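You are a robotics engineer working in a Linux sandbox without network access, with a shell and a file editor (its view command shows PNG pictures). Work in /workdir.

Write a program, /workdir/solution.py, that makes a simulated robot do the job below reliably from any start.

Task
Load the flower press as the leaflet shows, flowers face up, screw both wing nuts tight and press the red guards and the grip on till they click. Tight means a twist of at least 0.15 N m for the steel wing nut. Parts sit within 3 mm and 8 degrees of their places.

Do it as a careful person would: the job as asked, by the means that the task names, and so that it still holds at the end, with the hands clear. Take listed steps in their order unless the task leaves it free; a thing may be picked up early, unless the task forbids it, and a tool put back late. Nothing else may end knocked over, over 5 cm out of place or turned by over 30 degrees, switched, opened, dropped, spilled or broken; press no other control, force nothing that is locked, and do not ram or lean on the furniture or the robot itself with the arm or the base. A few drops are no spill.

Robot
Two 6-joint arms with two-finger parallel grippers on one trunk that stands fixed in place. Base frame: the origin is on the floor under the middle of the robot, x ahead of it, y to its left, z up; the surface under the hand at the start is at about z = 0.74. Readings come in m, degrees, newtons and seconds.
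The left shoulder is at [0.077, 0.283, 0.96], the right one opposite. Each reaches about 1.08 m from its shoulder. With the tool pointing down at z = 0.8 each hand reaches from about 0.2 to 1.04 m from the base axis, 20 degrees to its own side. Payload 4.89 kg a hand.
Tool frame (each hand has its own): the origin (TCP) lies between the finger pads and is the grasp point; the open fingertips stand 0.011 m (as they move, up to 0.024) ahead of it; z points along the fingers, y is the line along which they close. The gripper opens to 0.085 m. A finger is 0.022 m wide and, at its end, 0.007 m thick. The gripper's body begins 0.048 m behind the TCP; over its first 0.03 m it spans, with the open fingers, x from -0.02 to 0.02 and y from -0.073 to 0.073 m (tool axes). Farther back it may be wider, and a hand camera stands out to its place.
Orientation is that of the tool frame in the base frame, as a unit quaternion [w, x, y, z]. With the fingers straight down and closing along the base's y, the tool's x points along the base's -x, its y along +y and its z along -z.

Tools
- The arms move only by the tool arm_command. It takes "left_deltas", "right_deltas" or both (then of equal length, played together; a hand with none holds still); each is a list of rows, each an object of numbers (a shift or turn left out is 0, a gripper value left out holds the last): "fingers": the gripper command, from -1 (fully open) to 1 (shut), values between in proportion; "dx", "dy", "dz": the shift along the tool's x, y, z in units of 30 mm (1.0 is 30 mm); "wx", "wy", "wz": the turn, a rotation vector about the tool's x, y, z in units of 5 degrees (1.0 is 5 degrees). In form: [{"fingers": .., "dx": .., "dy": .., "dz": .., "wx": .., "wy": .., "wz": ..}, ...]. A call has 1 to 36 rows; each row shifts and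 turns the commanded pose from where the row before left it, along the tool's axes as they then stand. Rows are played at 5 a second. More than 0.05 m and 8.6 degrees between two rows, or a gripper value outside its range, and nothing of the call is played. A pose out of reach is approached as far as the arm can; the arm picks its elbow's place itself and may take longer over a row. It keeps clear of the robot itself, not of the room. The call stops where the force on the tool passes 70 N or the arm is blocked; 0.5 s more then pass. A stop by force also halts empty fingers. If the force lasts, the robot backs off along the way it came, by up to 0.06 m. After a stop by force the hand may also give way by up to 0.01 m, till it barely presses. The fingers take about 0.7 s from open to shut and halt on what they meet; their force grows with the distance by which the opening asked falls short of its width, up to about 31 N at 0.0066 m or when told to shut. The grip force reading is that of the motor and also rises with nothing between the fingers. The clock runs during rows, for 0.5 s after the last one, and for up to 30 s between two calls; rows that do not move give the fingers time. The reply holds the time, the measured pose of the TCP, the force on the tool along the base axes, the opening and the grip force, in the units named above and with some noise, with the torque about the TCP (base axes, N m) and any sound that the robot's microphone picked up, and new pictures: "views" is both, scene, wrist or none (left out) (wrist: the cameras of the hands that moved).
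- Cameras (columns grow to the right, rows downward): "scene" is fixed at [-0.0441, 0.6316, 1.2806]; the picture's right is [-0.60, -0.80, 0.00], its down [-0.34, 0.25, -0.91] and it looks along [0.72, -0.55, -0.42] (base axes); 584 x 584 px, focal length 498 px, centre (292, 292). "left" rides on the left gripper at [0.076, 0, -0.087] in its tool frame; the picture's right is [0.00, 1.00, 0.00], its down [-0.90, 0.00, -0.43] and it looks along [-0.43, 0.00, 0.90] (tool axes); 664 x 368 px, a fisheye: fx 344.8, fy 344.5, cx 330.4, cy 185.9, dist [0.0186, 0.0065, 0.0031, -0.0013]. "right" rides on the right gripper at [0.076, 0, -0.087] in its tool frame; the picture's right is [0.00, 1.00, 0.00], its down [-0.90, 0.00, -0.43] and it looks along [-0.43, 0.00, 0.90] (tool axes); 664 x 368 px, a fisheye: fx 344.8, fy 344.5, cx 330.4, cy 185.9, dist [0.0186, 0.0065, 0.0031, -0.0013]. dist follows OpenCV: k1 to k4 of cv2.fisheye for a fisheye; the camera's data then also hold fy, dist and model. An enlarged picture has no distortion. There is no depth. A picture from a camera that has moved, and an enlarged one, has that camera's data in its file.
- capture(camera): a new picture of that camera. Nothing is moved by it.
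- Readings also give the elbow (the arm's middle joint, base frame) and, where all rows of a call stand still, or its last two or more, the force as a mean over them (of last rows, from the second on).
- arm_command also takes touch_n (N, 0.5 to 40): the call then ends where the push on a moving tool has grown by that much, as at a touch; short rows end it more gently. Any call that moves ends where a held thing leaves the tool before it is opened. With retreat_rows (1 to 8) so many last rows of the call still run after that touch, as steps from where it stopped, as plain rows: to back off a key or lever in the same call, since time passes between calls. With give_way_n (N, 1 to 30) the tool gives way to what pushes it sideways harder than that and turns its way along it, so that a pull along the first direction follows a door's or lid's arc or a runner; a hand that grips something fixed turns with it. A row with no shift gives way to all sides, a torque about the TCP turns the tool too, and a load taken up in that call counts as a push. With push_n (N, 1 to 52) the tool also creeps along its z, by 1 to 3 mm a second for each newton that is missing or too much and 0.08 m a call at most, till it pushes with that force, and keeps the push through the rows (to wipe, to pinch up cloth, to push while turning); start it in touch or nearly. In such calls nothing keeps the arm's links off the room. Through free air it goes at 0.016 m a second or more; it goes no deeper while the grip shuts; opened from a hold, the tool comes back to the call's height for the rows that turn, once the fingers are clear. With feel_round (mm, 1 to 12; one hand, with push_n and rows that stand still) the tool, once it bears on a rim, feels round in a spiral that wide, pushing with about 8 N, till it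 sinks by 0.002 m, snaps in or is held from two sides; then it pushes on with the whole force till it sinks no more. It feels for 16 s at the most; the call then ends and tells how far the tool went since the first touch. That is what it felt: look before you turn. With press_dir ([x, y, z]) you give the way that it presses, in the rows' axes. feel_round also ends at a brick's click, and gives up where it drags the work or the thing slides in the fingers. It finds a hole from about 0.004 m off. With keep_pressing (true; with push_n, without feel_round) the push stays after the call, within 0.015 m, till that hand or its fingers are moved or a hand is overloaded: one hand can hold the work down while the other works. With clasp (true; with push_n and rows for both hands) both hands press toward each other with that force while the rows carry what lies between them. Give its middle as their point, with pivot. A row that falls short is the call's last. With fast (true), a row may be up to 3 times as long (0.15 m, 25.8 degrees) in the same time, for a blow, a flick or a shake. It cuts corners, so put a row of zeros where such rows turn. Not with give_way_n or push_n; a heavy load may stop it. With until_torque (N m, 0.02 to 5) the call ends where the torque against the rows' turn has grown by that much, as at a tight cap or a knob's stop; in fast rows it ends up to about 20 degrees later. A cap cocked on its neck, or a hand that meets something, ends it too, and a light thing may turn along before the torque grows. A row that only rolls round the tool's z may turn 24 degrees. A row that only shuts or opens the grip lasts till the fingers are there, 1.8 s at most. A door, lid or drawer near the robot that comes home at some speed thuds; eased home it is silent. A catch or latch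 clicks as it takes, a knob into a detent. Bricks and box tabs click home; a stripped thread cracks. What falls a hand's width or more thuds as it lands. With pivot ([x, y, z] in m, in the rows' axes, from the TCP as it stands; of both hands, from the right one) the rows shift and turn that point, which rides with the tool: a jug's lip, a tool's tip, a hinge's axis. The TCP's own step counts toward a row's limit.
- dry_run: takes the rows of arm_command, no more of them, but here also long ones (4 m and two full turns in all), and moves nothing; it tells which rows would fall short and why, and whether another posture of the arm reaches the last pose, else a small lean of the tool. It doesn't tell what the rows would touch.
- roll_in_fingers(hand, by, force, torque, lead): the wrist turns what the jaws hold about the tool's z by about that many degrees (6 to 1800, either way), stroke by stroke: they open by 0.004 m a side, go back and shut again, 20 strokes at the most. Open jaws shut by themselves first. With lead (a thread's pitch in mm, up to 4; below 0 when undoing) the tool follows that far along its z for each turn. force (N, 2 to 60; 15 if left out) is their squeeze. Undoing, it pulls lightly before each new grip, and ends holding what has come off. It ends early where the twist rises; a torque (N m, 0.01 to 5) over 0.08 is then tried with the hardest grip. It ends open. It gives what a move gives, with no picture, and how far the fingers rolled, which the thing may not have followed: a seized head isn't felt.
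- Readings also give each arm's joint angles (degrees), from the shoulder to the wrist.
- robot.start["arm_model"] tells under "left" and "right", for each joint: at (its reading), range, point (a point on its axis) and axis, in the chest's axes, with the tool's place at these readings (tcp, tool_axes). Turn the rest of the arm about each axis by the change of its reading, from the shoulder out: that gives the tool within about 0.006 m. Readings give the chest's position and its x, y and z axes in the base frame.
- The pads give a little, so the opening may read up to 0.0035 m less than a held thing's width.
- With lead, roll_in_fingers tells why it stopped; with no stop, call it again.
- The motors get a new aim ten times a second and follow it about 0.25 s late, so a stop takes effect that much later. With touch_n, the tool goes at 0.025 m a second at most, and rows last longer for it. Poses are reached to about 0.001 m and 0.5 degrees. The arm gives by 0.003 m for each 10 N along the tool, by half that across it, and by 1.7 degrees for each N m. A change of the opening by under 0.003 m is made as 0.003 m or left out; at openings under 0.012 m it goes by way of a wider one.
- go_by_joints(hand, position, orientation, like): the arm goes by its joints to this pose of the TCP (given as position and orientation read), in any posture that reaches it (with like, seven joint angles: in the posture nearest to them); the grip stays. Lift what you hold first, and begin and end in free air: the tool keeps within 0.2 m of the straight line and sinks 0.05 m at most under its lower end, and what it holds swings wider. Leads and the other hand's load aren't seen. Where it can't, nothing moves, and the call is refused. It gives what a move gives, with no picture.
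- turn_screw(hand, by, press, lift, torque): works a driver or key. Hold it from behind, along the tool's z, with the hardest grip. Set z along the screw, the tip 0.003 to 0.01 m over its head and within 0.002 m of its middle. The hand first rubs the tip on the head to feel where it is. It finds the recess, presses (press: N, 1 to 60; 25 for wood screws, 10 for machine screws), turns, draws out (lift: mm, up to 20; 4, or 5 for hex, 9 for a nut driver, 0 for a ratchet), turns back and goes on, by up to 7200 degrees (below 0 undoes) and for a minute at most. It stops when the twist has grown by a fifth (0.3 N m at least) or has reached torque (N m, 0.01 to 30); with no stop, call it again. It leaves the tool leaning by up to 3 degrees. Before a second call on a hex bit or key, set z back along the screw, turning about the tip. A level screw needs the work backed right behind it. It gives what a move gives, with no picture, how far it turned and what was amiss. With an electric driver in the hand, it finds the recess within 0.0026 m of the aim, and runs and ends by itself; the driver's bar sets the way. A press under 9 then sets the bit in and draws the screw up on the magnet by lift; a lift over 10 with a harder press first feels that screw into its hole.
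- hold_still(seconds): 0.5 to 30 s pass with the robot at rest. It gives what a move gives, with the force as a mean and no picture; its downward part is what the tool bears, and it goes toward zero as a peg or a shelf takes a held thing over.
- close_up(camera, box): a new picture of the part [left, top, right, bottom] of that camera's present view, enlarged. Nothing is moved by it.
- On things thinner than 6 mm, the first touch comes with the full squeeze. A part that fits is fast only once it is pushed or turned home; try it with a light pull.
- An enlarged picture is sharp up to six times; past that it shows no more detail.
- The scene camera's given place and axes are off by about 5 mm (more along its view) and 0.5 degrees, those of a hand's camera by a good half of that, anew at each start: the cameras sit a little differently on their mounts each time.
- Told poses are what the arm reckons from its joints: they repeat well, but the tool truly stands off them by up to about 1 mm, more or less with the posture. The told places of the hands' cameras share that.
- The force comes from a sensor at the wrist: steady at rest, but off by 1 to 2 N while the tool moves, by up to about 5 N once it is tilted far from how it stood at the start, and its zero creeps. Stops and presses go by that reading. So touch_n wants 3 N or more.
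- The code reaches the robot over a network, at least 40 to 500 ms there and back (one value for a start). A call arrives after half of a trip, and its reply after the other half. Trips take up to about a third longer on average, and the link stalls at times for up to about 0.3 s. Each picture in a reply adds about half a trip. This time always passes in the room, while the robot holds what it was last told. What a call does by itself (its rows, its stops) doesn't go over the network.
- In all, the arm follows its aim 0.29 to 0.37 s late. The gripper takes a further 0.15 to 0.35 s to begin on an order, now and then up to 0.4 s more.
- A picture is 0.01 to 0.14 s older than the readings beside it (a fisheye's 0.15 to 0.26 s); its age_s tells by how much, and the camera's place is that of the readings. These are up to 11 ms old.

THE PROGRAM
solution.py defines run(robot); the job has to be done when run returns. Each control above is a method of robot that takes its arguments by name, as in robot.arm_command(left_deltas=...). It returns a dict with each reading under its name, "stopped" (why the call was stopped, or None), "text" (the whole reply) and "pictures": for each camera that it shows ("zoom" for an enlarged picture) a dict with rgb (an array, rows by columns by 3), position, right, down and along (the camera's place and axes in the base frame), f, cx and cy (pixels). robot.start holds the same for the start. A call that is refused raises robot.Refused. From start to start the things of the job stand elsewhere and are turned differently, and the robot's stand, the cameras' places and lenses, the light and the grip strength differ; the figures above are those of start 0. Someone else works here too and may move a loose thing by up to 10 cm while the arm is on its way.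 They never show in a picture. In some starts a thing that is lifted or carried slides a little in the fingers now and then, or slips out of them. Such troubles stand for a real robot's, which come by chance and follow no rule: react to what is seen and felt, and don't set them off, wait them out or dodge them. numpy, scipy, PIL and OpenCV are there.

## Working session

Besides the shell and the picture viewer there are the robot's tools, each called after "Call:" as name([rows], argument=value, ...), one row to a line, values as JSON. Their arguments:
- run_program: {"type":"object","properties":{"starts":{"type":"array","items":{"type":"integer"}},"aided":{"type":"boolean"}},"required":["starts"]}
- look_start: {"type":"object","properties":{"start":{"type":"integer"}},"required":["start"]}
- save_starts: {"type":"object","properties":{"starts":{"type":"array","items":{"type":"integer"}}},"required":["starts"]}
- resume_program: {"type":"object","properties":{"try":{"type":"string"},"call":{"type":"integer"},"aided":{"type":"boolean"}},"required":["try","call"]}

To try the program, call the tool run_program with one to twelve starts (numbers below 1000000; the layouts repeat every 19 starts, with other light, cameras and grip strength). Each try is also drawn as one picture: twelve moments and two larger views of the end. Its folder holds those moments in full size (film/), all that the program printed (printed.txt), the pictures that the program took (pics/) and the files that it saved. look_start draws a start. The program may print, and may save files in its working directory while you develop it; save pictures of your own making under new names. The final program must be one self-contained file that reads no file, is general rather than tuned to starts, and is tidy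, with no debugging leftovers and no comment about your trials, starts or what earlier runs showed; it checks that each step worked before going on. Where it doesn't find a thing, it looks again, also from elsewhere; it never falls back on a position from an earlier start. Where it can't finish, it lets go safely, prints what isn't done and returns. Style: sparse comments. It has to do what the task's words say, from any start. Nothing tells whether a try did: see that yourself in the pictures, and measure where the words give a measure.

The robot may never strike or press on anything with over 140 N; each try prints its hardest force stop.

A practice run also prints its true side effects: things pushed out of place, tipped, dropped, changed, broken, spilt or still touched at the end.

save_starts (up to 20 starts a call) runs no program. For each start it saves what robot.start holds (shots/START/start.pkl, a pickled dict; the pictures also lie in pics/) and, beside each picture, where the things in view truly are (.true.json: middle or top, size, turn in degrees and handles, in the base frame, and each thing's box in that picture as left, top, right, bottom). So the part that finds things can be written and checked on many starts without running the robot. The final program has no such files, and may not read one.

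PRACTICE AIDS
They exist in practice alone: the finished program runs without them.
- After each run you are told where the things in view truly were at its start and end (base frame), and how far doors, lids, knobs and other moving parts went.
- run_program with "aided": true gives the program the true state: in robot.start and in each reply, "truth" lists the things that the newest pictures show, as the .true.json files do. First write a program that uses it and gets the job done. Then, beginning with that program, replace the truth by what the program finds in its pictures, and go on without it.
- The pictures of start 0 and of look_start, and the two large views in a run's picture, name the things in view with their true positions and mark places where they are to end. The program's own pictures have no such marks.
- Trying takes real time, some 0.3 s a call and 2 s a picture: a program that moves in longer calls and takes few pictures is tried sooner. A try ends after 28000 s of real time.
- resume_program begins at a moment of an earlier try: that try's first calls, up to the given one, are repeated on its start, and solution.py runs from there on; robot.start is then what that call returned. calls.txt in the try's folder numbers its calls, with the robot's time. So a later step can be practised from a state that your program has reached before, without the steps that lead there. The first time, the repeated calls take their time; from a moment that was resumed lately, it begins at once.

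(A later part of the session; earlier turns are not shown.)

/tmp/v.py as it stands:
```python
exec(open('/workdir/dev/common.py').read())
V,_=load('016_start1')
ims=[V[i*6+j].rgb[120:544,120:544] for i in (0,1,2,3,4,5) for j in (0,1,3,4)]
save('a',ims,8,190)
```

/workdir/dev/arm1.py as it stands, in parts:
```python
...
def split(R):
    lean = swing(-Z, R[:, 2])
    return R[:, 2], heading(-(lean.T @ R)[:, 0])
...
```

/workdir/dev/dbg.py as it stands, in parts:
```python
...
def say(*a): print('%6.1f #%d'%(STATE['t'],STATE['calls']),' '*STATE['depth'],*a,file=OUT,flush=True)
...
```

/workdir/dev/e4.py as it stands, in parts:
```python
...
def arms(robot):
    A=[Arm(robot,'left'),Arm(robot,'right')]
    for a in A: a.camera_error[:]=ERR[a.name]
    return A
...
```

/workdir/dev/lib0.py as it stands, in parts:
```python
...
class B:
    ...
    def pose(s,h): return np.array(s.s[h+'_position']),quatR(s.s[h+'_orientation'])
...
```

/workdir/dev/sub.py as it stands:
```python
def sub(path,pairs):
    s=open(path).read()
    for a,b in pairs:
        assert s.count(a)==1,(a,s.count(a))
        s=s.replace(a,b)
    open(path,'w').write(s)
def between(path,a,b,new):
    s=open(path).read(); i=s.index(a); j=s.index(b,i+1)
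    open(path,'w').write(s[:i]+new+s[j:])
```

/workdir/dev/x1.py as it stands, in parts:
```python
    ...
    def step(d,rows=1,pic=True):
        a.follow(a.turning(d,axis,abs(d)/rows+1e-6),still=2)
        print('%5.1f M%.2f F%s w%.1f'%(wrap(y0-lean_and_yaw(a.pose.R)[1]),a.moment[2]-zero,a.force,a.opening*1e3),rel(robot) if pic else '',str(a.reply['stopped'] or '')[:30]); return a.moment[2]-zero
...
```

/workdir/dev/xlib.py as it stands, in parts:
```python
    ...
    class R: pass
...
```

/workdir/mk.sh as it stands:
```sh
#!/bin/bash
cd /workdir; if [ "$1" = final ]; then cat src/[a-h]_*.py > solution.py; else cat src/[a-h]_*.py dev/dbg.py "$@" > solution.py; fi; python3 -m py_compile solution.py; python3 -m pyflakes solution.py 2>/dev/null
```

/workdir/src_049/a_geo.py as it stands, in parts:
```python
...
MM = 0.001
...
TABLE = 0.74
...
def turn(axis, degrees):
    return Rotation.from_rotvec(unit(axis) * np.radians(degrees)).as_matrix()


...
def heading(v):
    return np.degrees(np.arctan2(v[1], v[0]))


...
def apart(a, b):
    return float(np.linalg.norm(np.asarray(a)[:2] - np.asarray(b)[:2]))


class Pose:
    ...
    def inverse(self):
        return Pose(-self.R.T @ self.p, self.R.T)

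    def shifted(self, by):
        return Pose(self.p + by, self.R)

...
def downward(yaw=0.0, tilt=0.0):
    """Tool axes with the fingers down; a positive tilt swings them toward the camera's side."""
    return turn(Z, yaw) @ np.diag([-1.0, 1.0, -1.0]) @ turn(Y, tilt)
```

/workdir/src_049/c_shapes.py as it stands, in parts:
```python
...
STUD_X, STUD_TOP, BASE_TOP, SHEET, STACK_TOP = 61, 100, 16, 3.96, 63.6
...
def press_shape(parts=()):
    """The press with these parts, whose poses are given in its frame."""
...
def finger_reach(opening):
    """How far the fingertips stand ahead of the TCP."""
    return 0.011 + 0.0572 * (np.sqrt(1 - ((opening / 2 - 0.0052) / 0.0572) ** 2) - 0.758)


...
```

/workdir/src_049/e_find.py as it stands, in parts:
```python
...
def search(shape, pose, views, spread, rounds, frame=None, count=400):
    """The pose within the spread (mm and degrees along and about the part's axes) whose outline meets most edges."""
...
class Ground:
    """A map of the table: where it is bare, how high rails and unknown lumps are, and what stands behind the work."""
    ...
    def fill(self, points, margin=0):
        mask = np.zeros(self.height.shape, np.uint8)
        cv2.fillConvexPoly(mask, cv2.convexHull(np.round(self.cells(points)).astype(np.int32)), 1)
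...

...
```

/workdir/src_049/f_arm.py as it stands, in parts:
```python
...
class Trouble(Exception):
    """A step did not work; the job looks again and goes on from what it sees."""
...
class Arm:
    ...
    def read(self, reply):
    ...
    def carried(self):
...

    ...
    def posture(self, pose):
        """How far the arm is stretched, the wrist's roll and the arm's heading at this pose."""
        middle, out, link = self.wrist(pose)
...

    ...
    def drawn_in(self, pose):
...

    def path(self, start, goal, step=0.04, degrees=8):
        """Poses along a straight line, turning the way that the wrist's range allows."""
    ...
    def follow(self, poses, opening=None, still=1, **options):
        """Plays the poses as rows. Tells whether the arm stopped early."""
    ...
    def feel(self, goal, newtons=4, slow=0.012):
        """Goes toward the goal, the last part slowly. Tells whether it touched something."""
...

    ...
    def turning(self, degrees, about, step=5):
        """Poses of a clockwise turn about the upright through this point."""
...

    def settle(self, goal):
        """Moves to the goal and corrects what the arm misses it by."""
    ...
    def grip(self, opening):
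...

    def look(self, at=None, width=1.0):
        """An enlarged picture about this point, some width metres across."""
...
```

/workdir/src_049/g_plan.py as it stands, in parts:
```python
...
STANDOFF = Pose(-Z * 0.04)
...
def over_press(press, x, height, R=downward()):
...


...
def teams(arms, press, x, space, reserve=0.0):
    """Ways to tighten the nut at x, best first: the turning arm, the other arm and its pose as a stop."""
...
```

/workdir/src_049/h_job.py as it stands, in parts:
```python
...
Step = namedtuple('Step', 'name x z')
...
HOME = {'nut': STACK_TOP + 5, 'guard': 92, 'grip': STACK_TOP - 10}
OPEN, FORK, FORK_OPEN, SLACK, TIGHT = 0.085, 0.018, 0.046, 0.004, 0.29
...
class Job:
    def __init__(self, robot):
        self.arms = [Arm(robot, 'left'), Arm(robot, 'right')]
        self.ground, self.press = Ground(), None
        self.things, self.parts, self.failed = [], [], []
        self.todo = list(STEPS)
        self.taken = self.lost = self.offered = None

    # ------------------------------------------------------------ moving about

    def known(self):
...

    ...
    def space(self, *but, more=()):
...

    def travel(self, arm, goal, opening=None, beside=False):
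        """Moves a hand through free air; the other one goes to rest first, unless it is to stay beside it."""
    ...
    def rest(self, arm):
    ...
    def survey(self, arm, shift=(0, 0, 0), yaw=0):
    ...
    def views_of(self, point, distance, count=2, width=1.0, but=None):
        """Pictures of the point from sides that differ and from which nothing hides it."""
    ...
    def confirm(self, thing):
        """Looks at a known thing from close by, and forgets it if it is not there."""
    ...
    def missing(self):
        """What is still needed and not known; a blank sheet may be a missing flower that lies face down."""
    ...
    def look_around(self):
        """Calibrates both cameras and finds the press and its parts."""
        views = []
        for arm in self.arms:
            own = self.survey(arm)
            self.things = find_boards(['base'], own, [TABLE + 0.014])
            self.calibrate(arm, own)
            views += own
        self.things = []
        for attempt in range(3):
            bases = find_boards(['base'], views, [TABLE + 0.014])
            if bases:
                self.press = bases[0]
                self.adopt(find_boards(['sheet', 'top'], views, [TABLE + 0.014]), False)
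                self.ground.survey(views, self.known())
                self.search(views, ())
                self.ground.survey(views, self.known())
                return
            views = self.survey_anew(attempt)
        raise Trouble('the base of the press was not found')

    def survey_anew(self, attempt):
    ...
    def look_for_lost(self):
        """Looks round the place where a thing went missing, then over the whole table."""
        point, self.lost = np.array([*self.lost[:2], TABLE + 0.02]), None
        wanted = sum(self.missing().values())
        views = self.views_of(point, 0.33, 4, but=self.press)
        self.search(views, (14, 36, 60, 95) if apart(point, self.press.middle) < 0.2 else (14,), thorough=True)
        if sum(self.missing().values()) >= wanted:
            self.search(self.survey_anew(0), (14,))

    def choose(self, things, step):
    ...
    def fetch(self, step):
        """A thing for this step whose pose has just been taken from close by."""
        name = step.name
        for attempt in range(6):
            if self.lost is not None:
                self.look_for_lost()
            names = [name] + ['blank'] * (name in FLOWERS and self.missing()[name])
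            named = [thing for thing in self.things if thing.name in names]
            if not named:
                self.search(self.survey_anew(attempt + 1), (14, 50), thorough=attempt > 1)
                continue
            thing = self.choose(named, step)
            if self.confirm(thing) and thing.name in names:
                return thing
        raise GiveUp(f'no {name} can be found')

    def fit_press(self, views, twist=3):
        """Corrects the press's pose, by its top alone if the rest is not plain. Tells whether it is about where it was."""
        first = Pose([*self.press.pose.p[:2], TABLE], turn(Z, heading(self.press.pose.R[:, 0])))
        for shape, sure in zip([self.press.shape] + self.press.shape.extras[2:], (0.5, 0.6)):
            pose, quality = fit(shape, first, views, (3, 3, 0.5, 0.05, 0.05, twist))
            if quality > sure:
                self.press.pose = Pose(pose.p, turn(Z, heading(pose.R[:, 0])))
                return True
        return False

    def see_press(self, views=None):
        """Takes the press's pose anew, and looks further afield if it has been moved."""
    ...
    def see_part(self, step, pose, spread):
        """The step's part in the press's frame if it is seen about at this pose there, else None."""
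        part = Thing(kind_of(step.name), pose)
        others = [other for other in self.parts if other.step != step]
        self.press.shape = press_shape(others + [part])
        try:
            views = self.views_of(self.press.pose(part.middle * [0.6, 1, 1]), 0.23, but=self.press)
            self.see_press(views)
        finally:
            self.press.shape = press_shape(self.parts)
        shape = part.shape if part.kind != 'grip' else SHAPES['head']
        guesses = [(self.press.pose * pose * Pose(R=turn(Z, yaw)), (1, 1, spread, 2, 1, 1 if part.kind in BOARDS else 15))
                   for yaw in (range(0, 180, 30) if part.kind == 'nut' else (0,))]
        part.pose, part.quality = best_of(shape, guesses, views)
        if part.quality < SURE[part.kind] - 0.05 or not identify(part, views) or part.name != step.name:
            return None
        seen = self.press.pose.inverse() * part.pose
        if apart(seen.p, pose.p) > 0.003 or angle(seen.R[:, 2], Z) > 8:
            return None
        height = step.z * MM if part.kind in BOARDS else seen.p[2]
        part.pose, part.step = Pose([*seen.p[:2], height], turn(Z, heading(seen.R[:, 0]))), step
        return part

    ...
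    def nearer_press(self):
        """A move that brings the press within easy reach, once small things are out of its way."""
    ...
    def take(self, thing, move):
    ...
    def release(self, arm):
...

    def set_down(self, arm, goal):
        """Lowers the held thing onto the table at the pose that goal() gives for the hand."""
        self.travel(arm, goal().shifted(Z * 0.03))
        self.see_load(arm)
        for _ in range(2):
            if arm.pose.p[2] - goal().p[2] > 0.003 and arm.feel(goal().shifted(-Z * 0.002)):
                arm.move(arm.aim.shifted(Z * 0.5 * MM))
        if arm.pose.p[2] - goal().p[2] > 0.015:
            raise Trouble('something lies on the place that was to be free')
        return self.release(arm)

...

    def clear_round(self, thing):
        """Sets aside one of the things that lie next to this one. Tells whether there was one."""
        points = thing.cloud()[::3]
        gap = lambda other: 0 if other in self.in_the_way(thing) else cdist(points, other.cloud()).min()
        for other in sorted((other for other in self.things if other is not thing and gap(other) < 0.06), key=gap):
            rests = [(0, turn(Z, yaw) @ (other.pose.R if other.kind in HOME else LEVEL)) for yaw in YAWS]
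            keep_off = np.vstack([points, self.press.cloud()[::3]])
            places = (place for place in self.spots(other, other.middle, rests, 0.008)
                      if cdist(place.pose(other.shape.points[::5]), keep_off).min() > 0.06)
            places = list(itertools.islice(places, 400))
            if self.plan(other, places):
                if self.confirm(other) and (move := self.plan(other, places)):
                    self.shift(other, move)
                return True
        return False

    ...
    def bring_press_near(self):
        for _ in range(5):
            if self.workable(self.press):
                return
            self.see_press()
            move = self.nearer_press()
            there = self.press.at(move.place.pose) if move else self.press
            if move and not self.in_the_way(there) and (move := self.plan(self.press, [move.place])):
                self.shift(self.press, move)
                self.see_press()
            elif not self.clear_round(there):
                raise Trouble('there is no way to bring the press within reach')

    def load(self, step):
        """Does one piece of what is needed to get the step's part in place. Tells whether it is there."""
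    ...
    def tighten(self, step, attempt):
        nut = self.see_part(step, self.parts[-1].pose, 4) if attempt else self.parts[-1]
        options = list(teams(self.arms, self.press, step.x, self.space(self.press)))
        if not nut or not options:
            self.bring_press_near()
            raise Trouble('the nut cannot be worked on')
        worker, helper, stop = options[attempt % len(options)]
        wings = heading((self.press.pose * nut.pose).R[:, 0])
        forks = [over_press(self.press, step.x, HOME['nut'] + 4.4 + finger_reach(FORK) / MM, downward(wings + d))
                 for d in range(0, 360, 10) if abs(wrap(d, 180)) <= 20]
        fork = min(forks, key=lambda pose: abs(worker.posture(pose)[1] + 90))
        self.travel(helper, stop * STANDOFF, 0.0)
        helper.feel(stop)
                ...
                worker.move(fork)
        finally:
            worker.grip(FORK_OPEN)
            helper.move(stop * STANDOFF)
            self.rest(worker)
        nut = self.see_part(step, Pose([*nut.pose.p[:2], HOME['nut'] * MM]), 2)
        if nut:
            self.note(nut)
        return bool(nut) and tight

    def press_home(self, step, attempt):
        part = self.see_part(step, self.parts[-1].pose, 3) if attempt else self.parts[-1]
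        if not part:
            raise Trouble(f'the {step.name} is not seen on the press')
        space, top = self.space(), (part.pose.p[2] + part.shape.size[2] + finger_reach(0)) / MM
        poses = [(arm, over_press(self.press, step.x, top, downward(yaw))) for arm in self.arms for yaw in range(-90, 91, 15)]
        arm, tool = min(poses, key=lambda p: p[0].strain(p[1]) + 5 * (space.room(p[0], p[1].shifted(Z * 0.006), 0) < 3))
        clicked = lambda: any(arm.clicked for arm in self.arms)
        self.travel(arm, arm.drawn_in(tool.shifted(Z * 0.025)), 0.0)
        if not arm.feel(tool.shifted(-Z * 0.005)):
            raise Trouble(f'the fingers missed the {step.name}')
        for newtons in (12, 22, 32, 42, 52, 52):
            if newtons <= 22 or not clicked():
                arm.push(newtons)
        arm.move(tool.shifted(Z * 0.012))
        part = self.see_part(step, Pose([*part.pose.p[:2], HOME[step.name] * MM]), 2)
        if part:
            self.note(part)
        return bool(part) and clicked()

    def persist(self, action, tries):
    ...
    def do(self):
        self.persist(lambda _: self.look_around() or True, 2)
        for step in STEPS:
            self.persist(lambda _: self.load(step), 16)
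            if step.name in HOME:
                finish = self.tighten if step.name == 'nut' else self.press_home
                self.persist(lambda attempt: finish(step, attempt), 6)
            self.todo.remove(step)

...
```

```bash
cd /workdir; grep -n "until_torque\|> tighten\|= tighten" runs/050_start40/log.txt | sed -E 's/stopped in row/STOP/' | cut -c1-190 | head -50
```

```text
362:1361.2 #560  > tighten nut@-61,76 0
364:1397.7 #572   . l {'until_torque': 0.25} [743.4 -18.7 838.3] F [0.5, -0.6, -1.6] M [0.06, 0.12, 0.01] w 0.0179
365:1415.0 #576   . l {'until_torque': 0.25} [743.4 -18.8 838. ] F [0.2, -0.6, -1.1] M [0.11, 0.07, 0.04] w 0.0182
366:1432.7 #580   . l {'until_torque': 0.25} [743.7 -18.6 838.2] F [1.0, -0.9, -1.2] M [0.11, 0.16, 0.01] w 0.0186
367:1450.5 #584   . l {'until_torque': 0.25} [743.5 -18.4 838.2] F [0.5, -0.6, -1.1] M [0.11, 0.08, 0.01] w 0.0179
368:1468.0 #588   . l {'until_torque': 0.25} [743.6 -18.5 838.2] F [0.7, -0.9, -1.6] M [0.12, 0.13, 0.02] w 0.0179
369:1485.8 #592   . l {'until_torque': 0.25} [743.3 -18.4 837.9] F [0.8, -0.7, -1.1] M [0.1, 0.13, 0.0] w 0.0182
370:1503.1 #596   . l {'until_torque': 0.25} [744.  -18.6 838.4] F [0.7, 0.1, -0.8] M [0.04, 0.03, -0.01] w 0.0182
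371:1520.3 #600   . l {'until_torque': 0.25} [744.  -18.7 838.8] F [0.6, -0.3, -1.0] M [0.14, 0.1, 0.0] w 0.0182
372:1538.0 #604   . l {'until_torque': 0.25} [743.6 -18.9 837.8] F [0.7, -0.8, -0.4] M [0.13, 0.1, 0.01] w 0.0186
373:1555.6 #608   . l {'until_torque': 0.25} [743.6 -18.8 838.2] F [0.8, -0.7, -0.9] M [0.12, 0.13, 0.01] w 0.0179
374:1573.4 #612   . l {'until_torque': 0.25} [743.9 -18.8 837.7] F [0.7, -0.7, -1.1] M [0.12, 0.12, 0.02] w 0.0182
375:1591.7 #616   . l {'until_torque': 0.25} [743.5 -18.4 837.7] F [0.8, -0.4, -0.9] M [0.1, 0.13, 0.03] w 0.0186
376:1604.2 #620   . l {'until_torque': 0.25} [743.7 -17.1 837.9] F [2.0, 1.7, -1.1] M [0.16, 0.07, 0.4] w 0.0194 STOP 12 (left hand): the torque grew by the amount asked; the commanded pose 
382:1624.8 #629  = tighten True
477:1921.6 #749  > tighten nut@61,76 0
479:1965.2 #763   . r {'until_torque': 0.25} [822.5   4.6 837.8] F [-1.1, 0.2, -0.4] M [-0.01, -0.2, 0.01] w 0.0186
480:1982.7 #767   . r {'until_torque': 0.25} [822.6   4.7 837.4] F [-0.4, 0.4, -0.8] M [-0.05, -0.06, 0.01] w 0.0179
481:2000.4 #771   . r {'until_torque': 0.25} [822.6   4.2 837.8] F [-0.7, -0.7, -1.3] M [0.08, -0.1, 0.02] w 0.0179
482:2017.8 #775   . r {'until_torque': 0.25} [822.7   4.2 837.9] F [-0.5, -0.3, -2.1] M [0.02, -0.06, 0.02] w 0.0182
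483:2035.0 #779   . r {'until_torque': 0.25} [822.8   4.2 837.5] F [-0.3, 0.2, -1.4] M [-0.06, -0.02, 0.03] w 0.0182
484:2052.7 #783   . r {'until_torque': 0.25} [822.6   4.4 837.6] F [-0.4, -0.3, -0.8] M [0.02, -0.06, 0.02] w 0.0186
485:2070.1 #787   . r {'until_torque': 0.25} [822.6   4.  837.8] F [-0.3, -0.6, -1.0] M [0.05, -0.01, 0.02] w 0.0179
486:2087.8 #791   . r {'until_torque': 0.25} [822.1   4.1 837.7] F [-0.7, -0.3, -0.7] M [0.04, -0.09, 0.03] w 0.0179
487:2105.5 #795   . r {'until_torque': 0.25} [822.    4.1 837.4] F [-0.6, -0.4, -1.3] M [0.07, -0.1, 0.03] w 0.0182
488:2123.1 #799   . r {'until_torque': 0.25} [822.2   4.  837.3] F [-0.4, -0.5, -1.2] M [0.06, -0.08, 0.03] w 0.0182
489:2140.5 #803   . r {'until_torque': 0.25} [822.2   4.1 837.8] F [0.1, -0.5, -1.9] M [0.09, 0.02, 0.02] w 0.0186
490:2160.9 #807   . r {'until_torque': 0.25} [822.7   3.5 837.2] F [-0.5, -1.3, -0.8] M [0.08, -0.15, 0.12] w 0.016
491:2175.7 #811   . r {'until_torque': 0.25} [823.2   3.  837.7] F [1.0, -1.6, -1.0] M [-0.01, -0.09, 0.18] w 0.0213 STOP 16 (right hand): the torque grew by the amount asked; the commanded 
492:2176.9 #812   . r {'until_torque': 0.1} [823.3   2.7 837.8] F [-0.1, -0.6, -0.4] M [-0.2, -0.13, 0.1] w 0.0209 STOP 2 (right hand): the torque grew by the amount asked; the commanded pos
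493:2178.0 #813   . r {'until_torque': 0.15999999999999998} [823.4   2.4 839.2] F [-1.5, -0.6, 2.8] M [-0.29, -0.2, 0.18] w 0.0186 STOP 2 (right hand): the torque grew by the amount asked; t
494:2179.6 #814   . r {'until_torque': 0.1} [823.4   1.9 839.7] F [-0.6, -0.6, 1.8] M [-0.17, -0.13, 0.16] w 0.0205 STOP 4 (right hand): the torque grew by the amount asked; the commanded po
497:2191.3 #818  > tighten nut@61,76 1
506:2260.3 #844   . r {'until_torque': 0.25} [819.   -9.9 837.2] F [1.4, -2.6, -0.6] M [-0.01, -0.06, 0.41] w 0.0194 STOP 14 (right hand): the torque grew by the amount asked; the commanded 
512:2282.2 #854  = tighten True
```

```bash
cd /workdir; cat dev/sub.py; python3 - <<'E'
import re,glob,numpy as np
Q=[]
for f in sorted(glob.glob('runs/04[7-9]*/log.txt')+glob.glob('runs/050*/log.txt')):
    if '45' in f.split('start')[1]: continue
    L=open(f).read().split('\n'); q=[]
    for i,l in enumerate(L):
        m=re.search(r'~ fit_press fit \[v\d+\] q([\d.]+)',l)
        if m: q.append(float(m[1]))
    if q: print(f[5:18],len(q),sorted(q)[:5])
E
```

```text
def sub(path,pairs):
    s=open(path).read()
    for a,b in pairs:
        assert s.count(a)==1,(a,s.count(a))
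        s=s.replace(a,b)
    open(path,'w').write(s)
def between(path,a,b,new):
    s=open(path).read(); i=s.index(a); j=s.index(b,i+1)
    open(path,'w').write(s[:i]+new+s[j:])
047_start0/lo 22 [0.37, 0.45, 0.53, 0.67, 0.7]
047_start12/l 21 [0.51, 0.59, 0.68, 0.69, 0.73]
047_start15/l 32 [0.06, 0.18, 0.2, 0.24, 0.25]
047_start3/lo 47 [0.67, 0.67, 0.7, 0.75, 0.76]
047_start5/lo 20 [0.61, 0.61, 0.66, 0.72, 0.74]
047_start7/lo 20 [0.46, 0.53, 0.62, 0.69, 0.7]
048_start1/lo 14 [0.76, 0.82, 0.87, 0.88, 0.88]
048_start17/l 20 [0.55, 0.55, 0.57, 0.61, 0.63]
048_start18/l 17 [0.62, 0.64, 0.71, 0.71, 0.72]
048_start2/lo 20 [0.44, 0.59, 0.65, 0.67, 0.68]
048_start9/lo 20 [0.39, 0.69, 0.71, 0.71, 0.73]
049_start1/lo 19 [0.64, 0.76, 0.76, 0.79, 0.83]
049_start10/l 25 [0.38, 0.41, 0.43, 0.44, 0.5]
049_start16/l 21 [0.48, 0.63, 0.67, 0.7, 0.77]
049_start18/l 19 [0.55, 0.63, 0.73, 0.73, 0.75]
049_start3/lo 19 [0.61, 0.66, 0.66, 0.66, 0.67]
049_start4/lo 20 [0.41, 0.52, 0.55, 0.55, 0.7]
050_start40/l 23 [0.52, 0.52, 0.62, 0.63, 0.68]
050_start47/l 21 [0.51, 0.56, 0.6, 0.61, 0.65]
050_start49/l 22 [0.64, 0.66, 0.67, 0.69, 0.73]
050_start51/l 21 [0.54, 0.61, 0.72, 0.73, 0.75]
050_start52/l 21 [0.63, 0.7, 0.7, 0.7, 0.77]
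```

```bash
cd /workdir; for f in runs/04[7-9]*/log.txt runs/050*/log.txt; do n=$(grep -c "! put_on Trouble('the press is not\|! tighten Trouble('the press is not" $f); [ $n -gt 0 ] && echo $f $n; done; grep -n -B3 -A3 "fit_press fit \[v[0-9]*\] q0\.[34]" runs/049_start10/log.txt | cut -c1-170 | head -70; grep -n -B2 -A2 "fit_press fit \[v[0-9]*\] q0\.[34]" runs/049_start4/log.txt runs/049_start16/log.txt runs/047_start7/log.txt runs/047_start0/log.txt -h | cut -c1-170
```

```text
runs/047_start0/log.txt 2
runs/047_start15/log.txt 13
runs/049_start10/log.txt 1
runs/050_start45/log.txt 16
214- 690.1 #327   = took purple(10.1 0.4 18.3 y179.8 t165.6) q0.91 tool (891.3 -375.2 766.6 y-10 t14.0) w 0.0447
215- 690.1 #327   > put_on purple@0,44 Move[right c3.3 d0.9 drop8 to(815.0 52.4 783.7 y19.6 t0.0)]
216- 694.2 #329    ~ see_load fit [v110] q0.85 d [-0.05 -0.51 -0.66] rot [-0.3 -0.3 -0.3]
217: 694.2 #329    ~ fit_press fit [v110] q0.43 d [-0.75 -0.24 -0.04] rot [-0.   0.   0.1]
218- 694.2 #329   ! put_on Trouble('the press is not where it was')
219- 694.2 #329  ! load Trouble('the press is not where it was')
220- 694.2 #329  > recover
--
372-1117.8 #537   = see_part nut(-60.9 -0.3 73.8 y-105.5 t0.0) q0.69
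373-1117.8 #537  = load True
374-1117.8 #537  > tighten nut@-61,76 0
375:1140.2 #545   ~ fit_press fit [v171] q0.44 d [-0.1  -0.43 -0.05] rot [ 0.  -0.  -0.4]
376-1140.2 #545   ~ fit_press fit [v171] q0.88 d [ 0.09 -1.27 -0.22] rot [-0.  -0.   0.5]
377-1154.3 #549   . l {'until_torque': 0.25} [873.4  73.6 838.1] F [0.9, 1.2, 0.4] M [-0.17, 0.1, 0.05] w 0.0185
378-1170.4 #553   . l {'until_torque': 0.25} [873.2  73.1 837.5] F [0.5, 0.7, 0.3] M [-0.13, 0.06, 0.09] w 0.0187
--
414-1423.7 #634   = took nut(0.4 0.0 29.3 y90.4 t179.8) q0.65 tool (731.3 -182.3 769.4 y-28 t0.1) w 0.038
415-1423.7 #634   > put_on nut@61,76 Move[right c0.3 d7.0 drop0 to(756.8 30.9 815.5 y138.7 t0.0)]
416-1427.7 #636    ~ see_load fit [v181] q0.96 d [-0.02 -0.36  0.16] rot [-1.   0.1 -0.2]
417:1427.7 #636    ~ fit_press fit [v181] q0.41 d [-1.79  0.56  0.03] rot [-0.  0.  0.]
418-1427.7 #636    ~ fit_press fit [v181] q0.98 d [-1.7   0.44  0.14] rot [-0.   0.   0.2]
419-1428.9 #638    ~ see_load fit [v182] q0.94 d [0.   0.11 0.2 ] rot [-0.1 -0.2 -0.1]
420-1433.1 #641    . r {'touch_n': 4} [756.9  32.6 868.7] F [0.6, -0.1, 0.8] M [0.11, 0.11, -0.02] w 0.038 stopped in row 7 (right hand): the force on the tool changed by
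--
455-1702.3 #722    = press (817.1 52.2 738.9 y-165.1 t0.0)
456-1702.3 #722    ~ see_part best_of [v186,v187] q0.65 d [-0.11  0.84 -5.37] rot [  0.3   0.2 141.8]
457-1702.3 #722   = see_part nut(61.1 -1.6 68.9 y81.7 t0.0) q0.65
458:1718.7 #728   ~ fit_press fit [v188] q0.38 d [-0.03  1.4  -0.07] rot [ 0.  -0.   1.2]
459-1718.7 #728   ~ fit_press fit [v188] q0.83 d [-0.64 -2.05 -0.15] rot [-0.  0. -0.]
460-1728.8 #734   . l {'until_torque': 0.25} [758.7  36.9 837.6] F [-0.4, 2.9, 1.6] M [0.06, -0.12, 0.34] w 0.0195 stopped in row 6 (left hand): the torque grew by the am
461-1745.9 #743     ~ fit_press fit [v189,v190] q0.40 d [ 0.78  2.15 -0.38] rot [ 0.   0.  -0.4]
299- 971.4 #436   > put_on washer@61,64 Move[left c1.4 d2.7 drop2 to(841.3 4.1 803.6 y-22.2 t0.0)]
300- 975.5 #438    ~ see_load fit [v140] q0.85 d [ 0.21 -0.24 -0.17] rot [ 0.4  0.9 -0. ]
301: 975.5 #438    ~ fit_press fit [v140] q0.41 d [-0.19 -0.32 -0.19] rot [-0.   0.   0.1]
302- 975.5 #438    ~ fit_press fit [v140] q0.82 d [-0.32  0.5   0.06] rot [-0.   0.  -0.2]
303- 977.0 #440    ~ see_load fit [v141] q0.71 d [-0.15  0.1   0.39] rot [-0.1 -0.4 -0. ]
--
575-2588.0 #905   > put_on guard@61,94 Move[left c0.0 d5.0 drop0 to(691.9 48.4 834.5 y-33.8 t0.0)]
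576-2592.7 #907    ~ see_load fit [v252] q0.85 d [ 0.21 -0.25 -0.5 ] rot [-0.1  0.1 -0. ]
577:2592.7 #907    ~ fit_press fit [v252] q0.48 d [ 2.19 -0.18  0.01] rot [-0.   0.   1.4]
578-2592.7 #907    ~ fit_press fit [v252] q0.90 d [-0.78 -0.92  0.22] rot [ 0.  -0.   0.4]
579-2595.1 #909    ~ see_load fit [v253] q0.84 d [-0.43  0.25  0.34] rot [ 0.  -0.3 -0. ]
--
443-1690.3 #665  = load True
444-1690.3 #665  > tighten nut@61,76 0
445:1712.3 #672   ~ fit_press fit [v186] q0.46 d [ 0.13 -0.67  0.02] rot [-0.  -0.   0.1]
446-1729.4 #677   . r {'until_torque': 0.25} [798.3  18.4 837.6] F [0.3, 0.4, 0.4] M [-0.02, 0.03, 0.0] w 0.0185
447-1746.8 #681   . r {'until_torque': 0.25} [798.6  17.9 837.6] F [0.4, 0.2, 0.6] M [-0.03, 0.1, -0.02] w 0.0188
--
293- 956.7 #419  = load True
294- 956.7 #419  > tighten nut@-61,76 0
295: 973.1 #425   ~ fit_press fit [v130] q0.45 d [-1.51  0.76 -0.  ] rot [ 0.  -0.   1.2]
296- 981.5 #428  ! tighten Trouble('the press is not where it was')
297- 981.5 #428  > recover
--
301- 990.3 #433    ~ see_part best_of [v131,v132] q0.65 d [-0.07 -0.08  0.95] rot [0.1 2.3 0.3]
302- 990.3 #433   = see_part nut(-61.5 1.1 74.6 y-135.8 t0.0) q0.65
303:1005.8 #438   ~ fit_press fit [v133] q0.37 d [-1.09 -0.06 -0.02] rot [ 0.  -0.   0.1]
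304-1014.2 #441  ! tighten Trouble('the press is not where it was')
305-1014.2 #441  > recover
```

```bash
cd /workdir; cat dev/v.py; OMP_NUM_THREADS=1 python3 dev/v.py 049_start10 110 171 188 181
```

```text
exec(open('/workdir/dev/common.py').read())
# usage: v.py run n1 n2 ...   (draws the logged fits on these views)
run=sys.argv[1]; ns=list(map(int,sys.argv[2:]))
L=pickle.load(open(f'/workdir/runs/{run}/log.pkl','rb')); F=pickle.load(open(f'/workdir/runs/{run}/fits.pkl','rb')); ims=[]
for n in ns:
    p=L[n]; p['rgb']=cv2.imdecode(p['enc'],1); v=View(p,p['error'],Pose(*p['tool']),p['opening']); im=v.rgb.copy()
    for k,(m,who,q,pts) in enumerate([f for f in F if f[0]==n]):
        for u in v.project(pts)[::2]: cv2.circle(im,(int(u[0]*16),int(u[1]*16)),16,[(255,0,255),(0,255,255),(0,255,0)][k%3],-1,cv2.LINE_AA,4)
    im=cv2.resize(im,(420,420),interpolation=cv2.INTER_AREA); cv2.putText(im,'%d %s'%(n,p['tag']),(4,14),0,.5,(255,255,0),1); ims.append(im)
    print(n,p['tag'],p['hand'],(p['tool'][0]*1e3).round(1),'lean %.0f'%angle(p['tool'][1][:,2],-Z),[(t['name'][-8:],t['centre'],t['yaw'],t['tilt']) for t in (p['truth'] or []) if any(w in t['name'] for w in __import__('os').environ.get('T','zzz').split(','))])
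save('v',ims,min(3,len(ims)))
110 see_load right [845.5  -8.4 881.3] lean 14 []
171 tighten left [872.5  73.7 877.2] lean 0 []
188 tighten left [757.3  35.7 877.3] lean 0 []
181 see_load right [755.1  30.9 891. ] lean 0 []
```

View /workdir/pics/v.png

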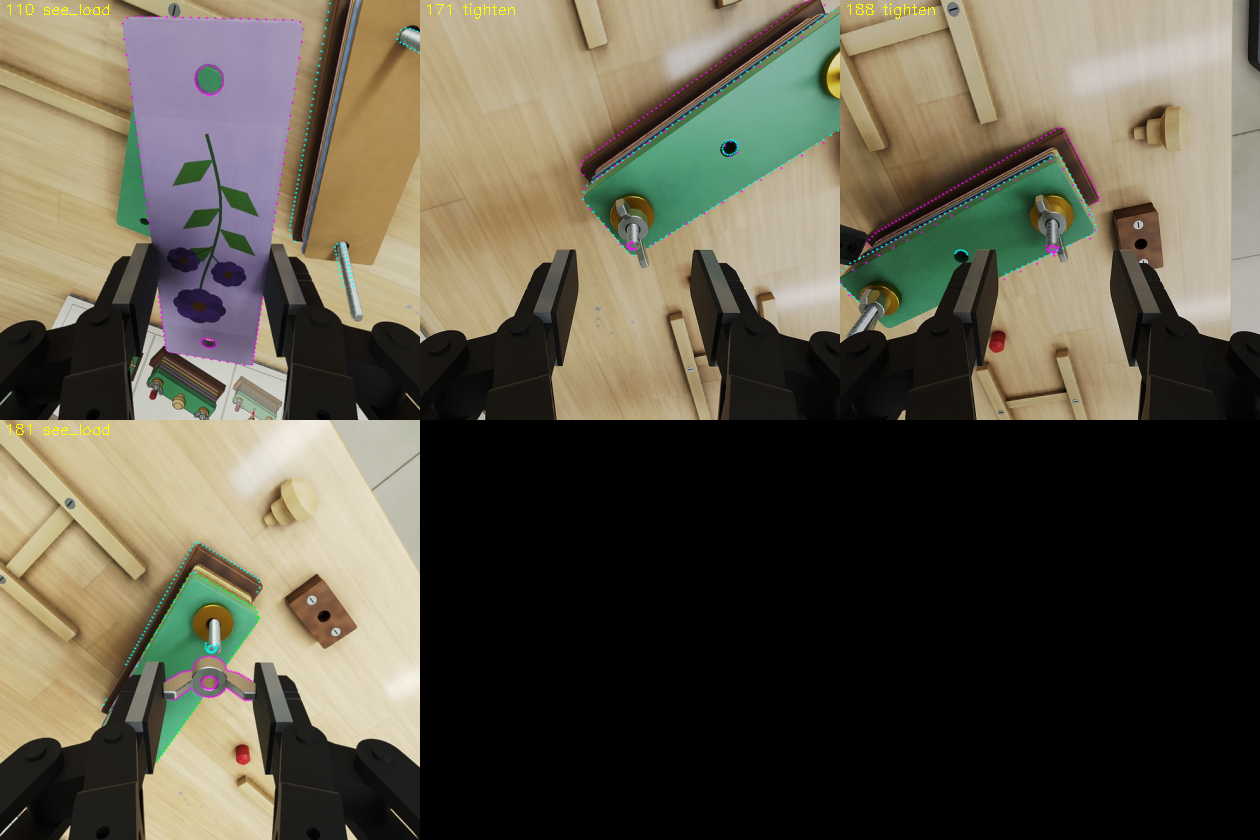

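```bash
cd /workdir; cat > /tmp/e1.py <<'E'
import sys; sys.path.insert(0,'dev')
from sub import *
H='src/h_job.py'
sub(H,[
("""        self.taken = self.lost = self.offered = None

    # ------------------------------------------------------------ moving about""",
"""        self.taken = self.lost = self.offered = None
        self.misses = 0

    # ------------------------------------------------------------ moving about"""),
("""                self.search(views, ())
                self.ground.survey(views, self.known())
""","""                self.search(views, ())
                if self.missing():
                    self.search(self.survey_anew(0), (14,))
                self.ground.survey(views, self.known())
"""),
("""        \"\"\"Looks round the place where a thing went missing, then over the whole table.\"\"\"
        point, self.lost = np.array([*self.lost[:2], TABLE + 0.02]), None
        wanted = sum(self.missing().values())
        views = self.views_of(point, 0.33, 4, but=self.press)
        self.search(views, (14, 36, 60, 95) if apart(point, self.press.middle) < 0.2 else (14,), thorough=True)
        if sum(self.missing().values()) >= wanted:
            self.search(self.survey_anew(0), (14,))
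""","""        \"\"\"Looks round the place where a thing went missing or turned up, then over the whole table.\"\"\"
        if self.lost is None:
            return
        point = np.array([*self.lost[:2], TABLE + 0.02])
        for thing in sorted(self.things, key=lambda thing: apart(thing.middle, point)):
            if not self.missing() and apart(thing.middle, point) < 0.2:
                self.confirm(thing)
        self.lost, wanted = None, sum(self.missing().values())
        if wanted:
            views = self.views_of(point, 0.33, 4, but=self.press)
            self.search(views, (14, 36, 60, 95) if apart(point, self.press.middle) < 0.2 else (14,), thorough=True)
            if sum(self.missing().values()) >= wanted:
                self.search(self.survey_anew(0), (14,))
"""),
("""            if self.lost is not None:
                self.look_for_lost()
            names =""","""            self.look_for_lost()
            names ="""),
("""            if quality > sure:
                self.press.pose = Pose(pose.p, turn(Z, heading(pose.R[:, 0])))
                return True
        return False
""","""            if quality > sure - 0.05 * min(3, self.misses):
                self.press.pose = Pose(pose.p, turn(Z, heading(pose.R[:, 0])))
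                return True
        self.misses += 1
        return False
"""),
("""        self.press.shape = press_shape(self.parts)

    def see_load""","""        self.press.shape, self.misses = press_shape(self.parts), 0

    def part_of(self, step, anew):
        part = next(part for part in self.parts if part.step == step)
        part = self.see_part(step, part.pose, 4) if anew else part
        if not part:
            raise Trouble(f'the {step.name} is not seen on the press')
        return part

    def see_load"""),
("""            self.see_press()
            move = self.nearer_press()""","""            self.look_for_lost()
            self.see_press()
            move = self.nearer_press()"""),
("""        nut = self.see_part(step, self.parts[-1].pose, 4) if attempt else self.parts[-1]
        options = list(teams(self.arms, self.press, step.x, self.space(self.press)))
        if not nut or not options:
""","""        nut = self.part_of(step, attempt)
        options = list(teams(self.arms, self.press, step.x, self.space(self.press)))
        if not options:
"""),
("""        part = self.see_part(step, self.parts[-1].pose, 3) if attempt else self.parts[-1]
        if not part:
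            raise Trouble(f'the {step.name} is not seen on the press')
        space, top""","""        part = self.part_of(step, attempt)
        space, top"""),
("""            if step.name in HOME:
                finish = self.tighten if step.name == 'nut' else self.press_home
                self.persist(lambda attempt: finish(step, attempt), 6)
""","""            if step.name == 'nut':
                # The second nut settles the stack, so the first is tightened once more.
                for nut in [part.step for part in self.parts[::-1] if part.kind == 'nut']:
                    self.persist(lambda attempt: self.tighten(nut, attempt), 6)
            elif step.name in HOME:
                self.persist(lambda attempt: self.press_home(step, attempt), 6)
"""),
])
between(H,"    def set_down(self, arm, goal):","    def clear_round",'''    def set_down(self, move):
        arm = move.arm
        goal = lambda: move.place.pose * arm.load.pose.inverse()
        self.travel(arm, goal().shifted(Z * 0.03))
        self.see_load(arm)
        for _ in range(2):
            if arm.pose.p[2] - goal().p[2] > 0.003 and arm.feel(goal().shifted(-Z * 0.002)):
                arm.move(arm.aim.shifted(Z * 0.5 * MM))
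        if arm.pose.p[2] - goal().p[2] > (move.drop + 3 + 2 * (arm.load.kind != 'base')) * MM:
            self.lost = arm.carried.middle
            self.ground.height[self.ground.fill([self.lost])] = Ground.RAIL
            raise Trouble('something lies on the place that was to be free')
        self.release(arm)

    def shift(self, thing, move):
        self.take(thing, move)
        self.set_down(move)
        thing.pose = move.place.pose
        if thing is not self.press:
            self.things.append(thing)

''')
E
python3 /tmp/e1.py; grep -n "set_down\|release(" src/h_job.py dev/dbg.py; grep -n -B12 -A8 "set_down base(.* 751" runs/04*/log.txt -h | cut -c1-170 | head -50
```

```text
src/h_job.py:413:    def release(self, arm):
src/h_job.py:418:    def set_down(self, move):
src/h_job.py:430:        self.release(arm)
src/h_job.py:434:        self.set_down(move)
src/h_job.py:537:        self.release(arm)
src/h_job.py:549:                    thing.pose = self.release(arm).pose
dev/dbg.py:67:for n in('look_around','search','look_for_lost','calibrate','clear_round','drag','shove','take','set_down','put_on','recover','load','tighten','press_home','withdraw'): _wrap(Job,n)
26-      base(825.6 107.1 740.2 y114.5 t0.4) q0.86 missing {}
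27- 142.1 #58  > load divider@0,16
28- 157.8 #63    ~ fit_press fit [v28,v29] q0.94 d [-0.14  0.14 -0.38] rot [-0.  0.  0.]
29- 157.8 #63   = press (825.4 107.2 739.6 y114.5 t0.0)
30- 157.8 #63   = nearer_press Move[left c2.9 d7.0 drop0 to(795.4 97.2 740.0 y99.5 t0.0)]
31- 157.8 #63   > take base(825.4 107.2 739.6 y114.5 t0.0) q0.86 Move[left c2.9 d7.0 drop0 to(795.4 97.2 740.0 y99.5 t0.0)]
32- 168.7 #66    ~ take fit [v30] q0.85 d [-0.59 -0.17 -0.6 ] rot [-0.2  0.2 -0. ]
33- 175.9 #68   = took base(-32.5 0.0 15.0 y-0.0 t160.0) q0.86 tool (814.4 130.3 764.2 y-66 t19.9) w 0.0559
34- 175.9 #68   > set_down left 
35- 178.9 #70    ~ see_load fit [v31] q0.79 d [-0.35 -0.05 -0.15] rot [0.1 0.1 0.1]
36- 182.0 #71    . l {'touch_n': 4} [790.9 121.4 777.1] F [1.2, -0.5, 1.8] M [-0.05, 0.17, 0.09] w 0.0556 stopped in row 6 (left hand): the force on the tool changed by a
37- 185.1 #73    = release base(794.8 97.3 751.4 y99.4 t0.3) q0.86 rel (3.7 32.0 11.8 y-15.1 t0.3) tool (791.4 122.2 777.0 y-81 t20.1)
38: 185.1 #73   = set_down base(794.8 97.3 751.4 y99.4 t0.3) q0.86
39- 195.6 #78    ~ fit_press fit [v32,v33] q0.82 d [-0.09 -0.03 -0.13] rot [-0.  -0.  -0.1]
40- 195.6 #78   = press (795.3 97.2 739.9 y99.4 t0.0)
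41- 210.2 #82    ~ examine best_of [v34,v35] q0.79 d [0.16 0.07 0.55] rot [-1.5  0.   0. ]
42- 210.2 #82   = inspect True divider(780.6 386.6 749.6 y0.1 t0.6) q0.79
43- 210.2 #82   > take divider(780.6 386.6 749.6 y0.1 t0.6) q0.79 Move[left c1.0 d7.0 drop7 to(795.3 97.2 755.9 y-80.6 t0.0)]
44- 216.9 #85    ~ take fit [v36] q1.00 d [-0.05 -0.06  0.1 ] rot [-0.2  0.1 -0. ]
45- 224.6 #87   = took divider(10.0 0.0 17.3 y-180.0 t179.8) q0.79 tool (790.5 386.3 767.0 y0 t0.3) w 0.0449
46- 224.6 #87   > put_on divider@0,16 Move[left c1.0 d7.0 drop7 to(795.3 97.2 755.9 y-80.6 t0.0)]
```

```bash
cd /workdir; for k in nut guard grip washer; do echo $k; grep -h -B1 "= tighten True\|= press_home True\|= load True" runs/04[7-9]*/log.txt runs/050*/log.txt | grep -A1 "see_part $k" | grep -v '^--' | paste - - | sed -E 's/.*see_part [a-z]+\(([-0-9.]+) ([-0-9.]+) ([-0-9.]+) .*q([0-9.]+).*= ([a-z_]+) True/\5 \3 \4/' | sort | awk '{a[$1]=a[$1]" "$2; if(!($1 in m)||$3<m[$1])m[$1]=$3} END{for(k in a)print "  "k": qmin "m[k]" z"a[k]}'; done; grep -h "= see_part None\|= see_part *$" runs/04[7-9]*/log.txt runs/050*/log.txt | wc -l;  grep -h -B1 -A1 "= see_part None\|= see_part *$" runs/04[7-9]*/log.txt runs/050*/log.txt | grep -v '^--' | cut -c1-130 | head -60
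```

```text
nut
  tighten: qmin 0.56 z 67.9 68.1 68.1 68.1 68.2 68.2 68.3 68.4 68.4 68.5 68.5 68.5 68.7 68.7 68.7 68.7 68.8 68.8 68.8 68.8 68.9 68.9 68.9 69.0 69.0 69.1 69.1 69.2 69.2 69.2 69.2 69.3 69.4 69.4 69.5 69.6 69.6 69.7 69.7 69.8 69.8
  load: qmin 0.57 z 73.2 73.4 73.6 73.7 73.7 73.8 73.8 73.9 73.9 74.0 74.1 74.2 74.3 74.4 74.4 74.4 74.4 74.5 74.5 74.5 74.5 74.5 74.5 74.6 74.6 74.7 74.7 74.7 74.8 74.8 74.9 75.0 75.0 75.0 75.1 75.1 75.1 75.4 75.5 75.7 75.7
guard
  press_home: qmin 0.63 z 90.4 91.2 91.4 91.4 91.4 91.7 91.7 91.8 91.8 91.9 91.9 91.9 92.0 92.0 92.1 92.1 92.2 92.2 92.3 92.4 92.4 92.5 92.5 92.5 92.6 92.6 92.6 92.6 92.6 92.6 92.7 92.7 92.7 92.8 92.9 93.0 93.1 93.1 93.3
  load: qmin 0.64 z 91.9 92.9 92.9 92.9 92.9 92.9 93.0 93.0 93.1 93.2 93.2 93.3 93.3 93.3 93.3 93.3 93.4 93.5 93.5 93.5 93.5 93.5 93.6 93.6 93.6 93.7 93.8 93.8 93.8 93.8 93.9 94.0 94.0 94.0 94.1 94.1 94.2 94.4 94.5
grip
  press_home: qmin 0.59 z 53.0 53.1 53.1 53.2 53.5 53.5 53.6 53.7 53.8 53.9 53.9 53.9 54.0 54.1 54.1 54.1 54.3 54.5 54.6
  load: qmin 0.59 z 53.7 54.0 54.1 54.1 54.2 54.3 54.5 54.5 54.6 54.8 54.9 55.0 55.0 55.2 55.4 55.4 55.6 55.7 56.3
washer
  load: qmin 0.61 z 62.3 62.8 62.8 62.9 63.0 63.1 63.1 63.2 63.2 63.2 63.2 63.2 63.2 63.3 63.3 63.3 63.3 63.3 63.4 63.4 63.4 63.4 63.4 63.5 63.5 63.5 63.5 63.5 63.7 63.8 63.9 63.9 63.9 64.0 64.0 64.1 64.1 64.2 64.2 64.4 64.4 64.5 64.5 64.9
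10
1333.1 #711    ~ see_part best_of [v204,v205] q0.76 d [ 0.37  0.05 -4.12] rot [0.  0.  0.2]
1333.1 #711   = see_part None
1333.1 #711   > look_for_lost
 844.8 #344    ~ see_part best_of [v111,v112] q0.75 d [ 0.18 -0.36 -4.93] rot [-0.3  0.2 -0.3]
 844.8 #344   = see_part None
 844.8 #344   > look_for_lost
 976.6 #474    ~ see_part best_of [v156,v157] q0.21 d [-0.11 -0.34 -4.33] rot [ 0.5 -2.1  5.8]
 976.6 #474   = see_part None
 976.6 #474   > look_for_lost
 763.0 #354    ~ see_part best_of [v113,v114] q0.78 d [-0.75 -0.23 -4.39] rot [-0.1  0.   0.3]
 763.0 #354   = see_part None
 763.0 #354   > look_for_lost
 960.4 #377    ~ see_part best_of [v124,v125] q0.35 d [-0.66 -0.81 -5.37] rot [-1.   0.6  0.9]
 960.4 #377   = see_part None
 960.4 #377   > look_for_lost
 712.2 #336    ~ see_part best_of [v111,v112] q0.77 d [-0.94  0.52 -4.5 ] rot [-1.  -0.2 -0.2]
 712.2 #336   = see_part None
 712.2 #336   > look_for_lost
 301.8 #109    ~ see_part best_of [v47,v48] q0.32 d [0.73 1.63 1.56] rot [ 2.1 -2.3  1.3]
 301.8 #109   = see_part None
 301.8 #109   > look_for_lost
1217.5 #450    ~ see_part best_of [v155,v156] q0.33 d [ 0.33  1.59 -3.8 ] rot [-1.5 -1.  -0.4]
1217.5 #450   = see_part None
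1217.5 #450   > look_for_lost
 673.8 #303    ~ see_part best_of [v103,v104] q0.77 d [ 0.61  0.15 -4.49] rot [-0.  -1.   0.3]
 673.8 #303   = see_part None
 673.8 #303   > look_for_lost
1744.7 #681    ~ see_part best_of [v205,v206] q0.28 d [0.32 0.31 3.97] rot [ -1.3   0.3 132.1]
1744.7 #681   = see_part None
1744.7 #681   > look_for_lost
```

```bash
cd /workdir; cat > /tmp/e2.py <<'E'
import sys; sys.path.insert(0,'dev')
from sub import *
H='src/h_job.py'
between(H,"    def part_of(","    def see_load",'''    def part_of(self, step, anew):
        part = next(part for part in self.parts if part.step == step)
        halfway = Pose([*part.pose.p[:2], (step.z + HOME[step.name]) / 2 * MM])
        return anew and self.see_part(step, halfway, 4) or part

''')
sub(H,[("        return bool(nut) and tight\n","        return bool(nut) and tight and nut.pose.p[2] / MM < HOME['nut'] + 3\n")])
E
python3 /tmp/e2.py
cat > dev/loosen.py <<'E'


import contextlib
_do=Job.do
@contextlib.contextmanager
def _rig(self,x,sign,roll,opening,across=0,z=4.4):
    global stop_poses
    old=stop_poses; M=np.diag([1.,sign,1])
    stop_poses=lambda end:[(c,Pose(M@p.p,M@p.R@M)) for c,p in old(end)]
    try: options=list(teams(self.arms,self.press,x,self.space(self.press)))
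    finally: stop_poses=old
    if not options: raise Trouble('no team')
    worker,helper,stop=options[0]
    nut=self.part_of(Step('nut',x,76),True)
    worker,helper,stop=options[0]
    wings=heading((self.press.pose*nut.pose).R[:,0])
    forks=[over_press(self.press,x,HOME['nut']+z+finger_reach(0.038 if across else FORK)/MM,downward(wings+d+across)) for d in (0,180)]
    fork=min(forks,key=lambda pose:abs(worker.posture(pose)[1]-roll))
    self.travel(helper,stop*STANDOFF,0.0); helper.feel(stop); helper.feel(helper.aim.shifted(self.press.pose.R[:,1]*-sign*np.sign(x)*SLACK))
    try:
        self.travel(worker,worker.drawn_in(fork.shifted(Z*0.05)),opening,beside=True)
        before=self.press.pose([x*MM,0,0]); self.fit_press([worker.look()]); fork=fork.shifted(self.press.pose([x*MM,0,0])-before)
        if worker.feel(fork.shifted(Z*MM)): raise Trouble('fork blocked')
        worker.settle(fork)
        yield worker,fork
    finally:
        worker.grip(opening); worker.move(worker.aim.shifted(Z*.05)); helper.move(stop*STANDOFF); self.rest(worker)
def _measure(self,x):
    with _rig(self,x,-1,40,0.03) as (worker,fork):
        worker.grip(FORK); zero=worker.moment[2]; out=[]
        worker.follow(worker.turning(-22,fork.p,3))
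        for i in range(32):
            worker.follow(worker.turning(-1.5,fork.p,1.5)); out.append(worker.moment[2]-zero)
            if out[-1]<-1: break
        say('LOOSEN',x,np.array(out)); print('undo at',x,'peak %.2f'%-min(out),'last %.2f'%-np.mean(out[-5:]))
def _canon(self,x,tip):
    with _rig(self,x,1,0,0.05 if tip else 0.026,90*tip,8 if tip else 3) as (worker,fork):
        for i in range(2):
            r=worker.robot.roll_in_fingers(hand=worker.name,by=120,torque=0.3,lead=1.0,force=30); worker.read(r); worker.aim=worker.pose
            say('CANON',x,tip,[l for l in r['text'].split('\n') if not l.startswith(('left_','right_','chest','truth'))])
def _ddo(self):
    _do(self); print('JOB DONE',STATE['t'])
    for f,a in ((_measure,(-STUD_X,)),(_measure,(STUD_X,)),(_canon,(-STUD_X,1)),(_measure,(-STUD_X,)),(_canon,(STUD_X,0)),(_measure,(STUD_X,))):
        try: f(self,*a)
        except (Trouble,self.arms[0].robot.Refused) as e: print('measure failed',e)
    self.see_press()
Job.do=_ddo
E
./mk.sh dev/loosen.py
```

```text
(no output)
```

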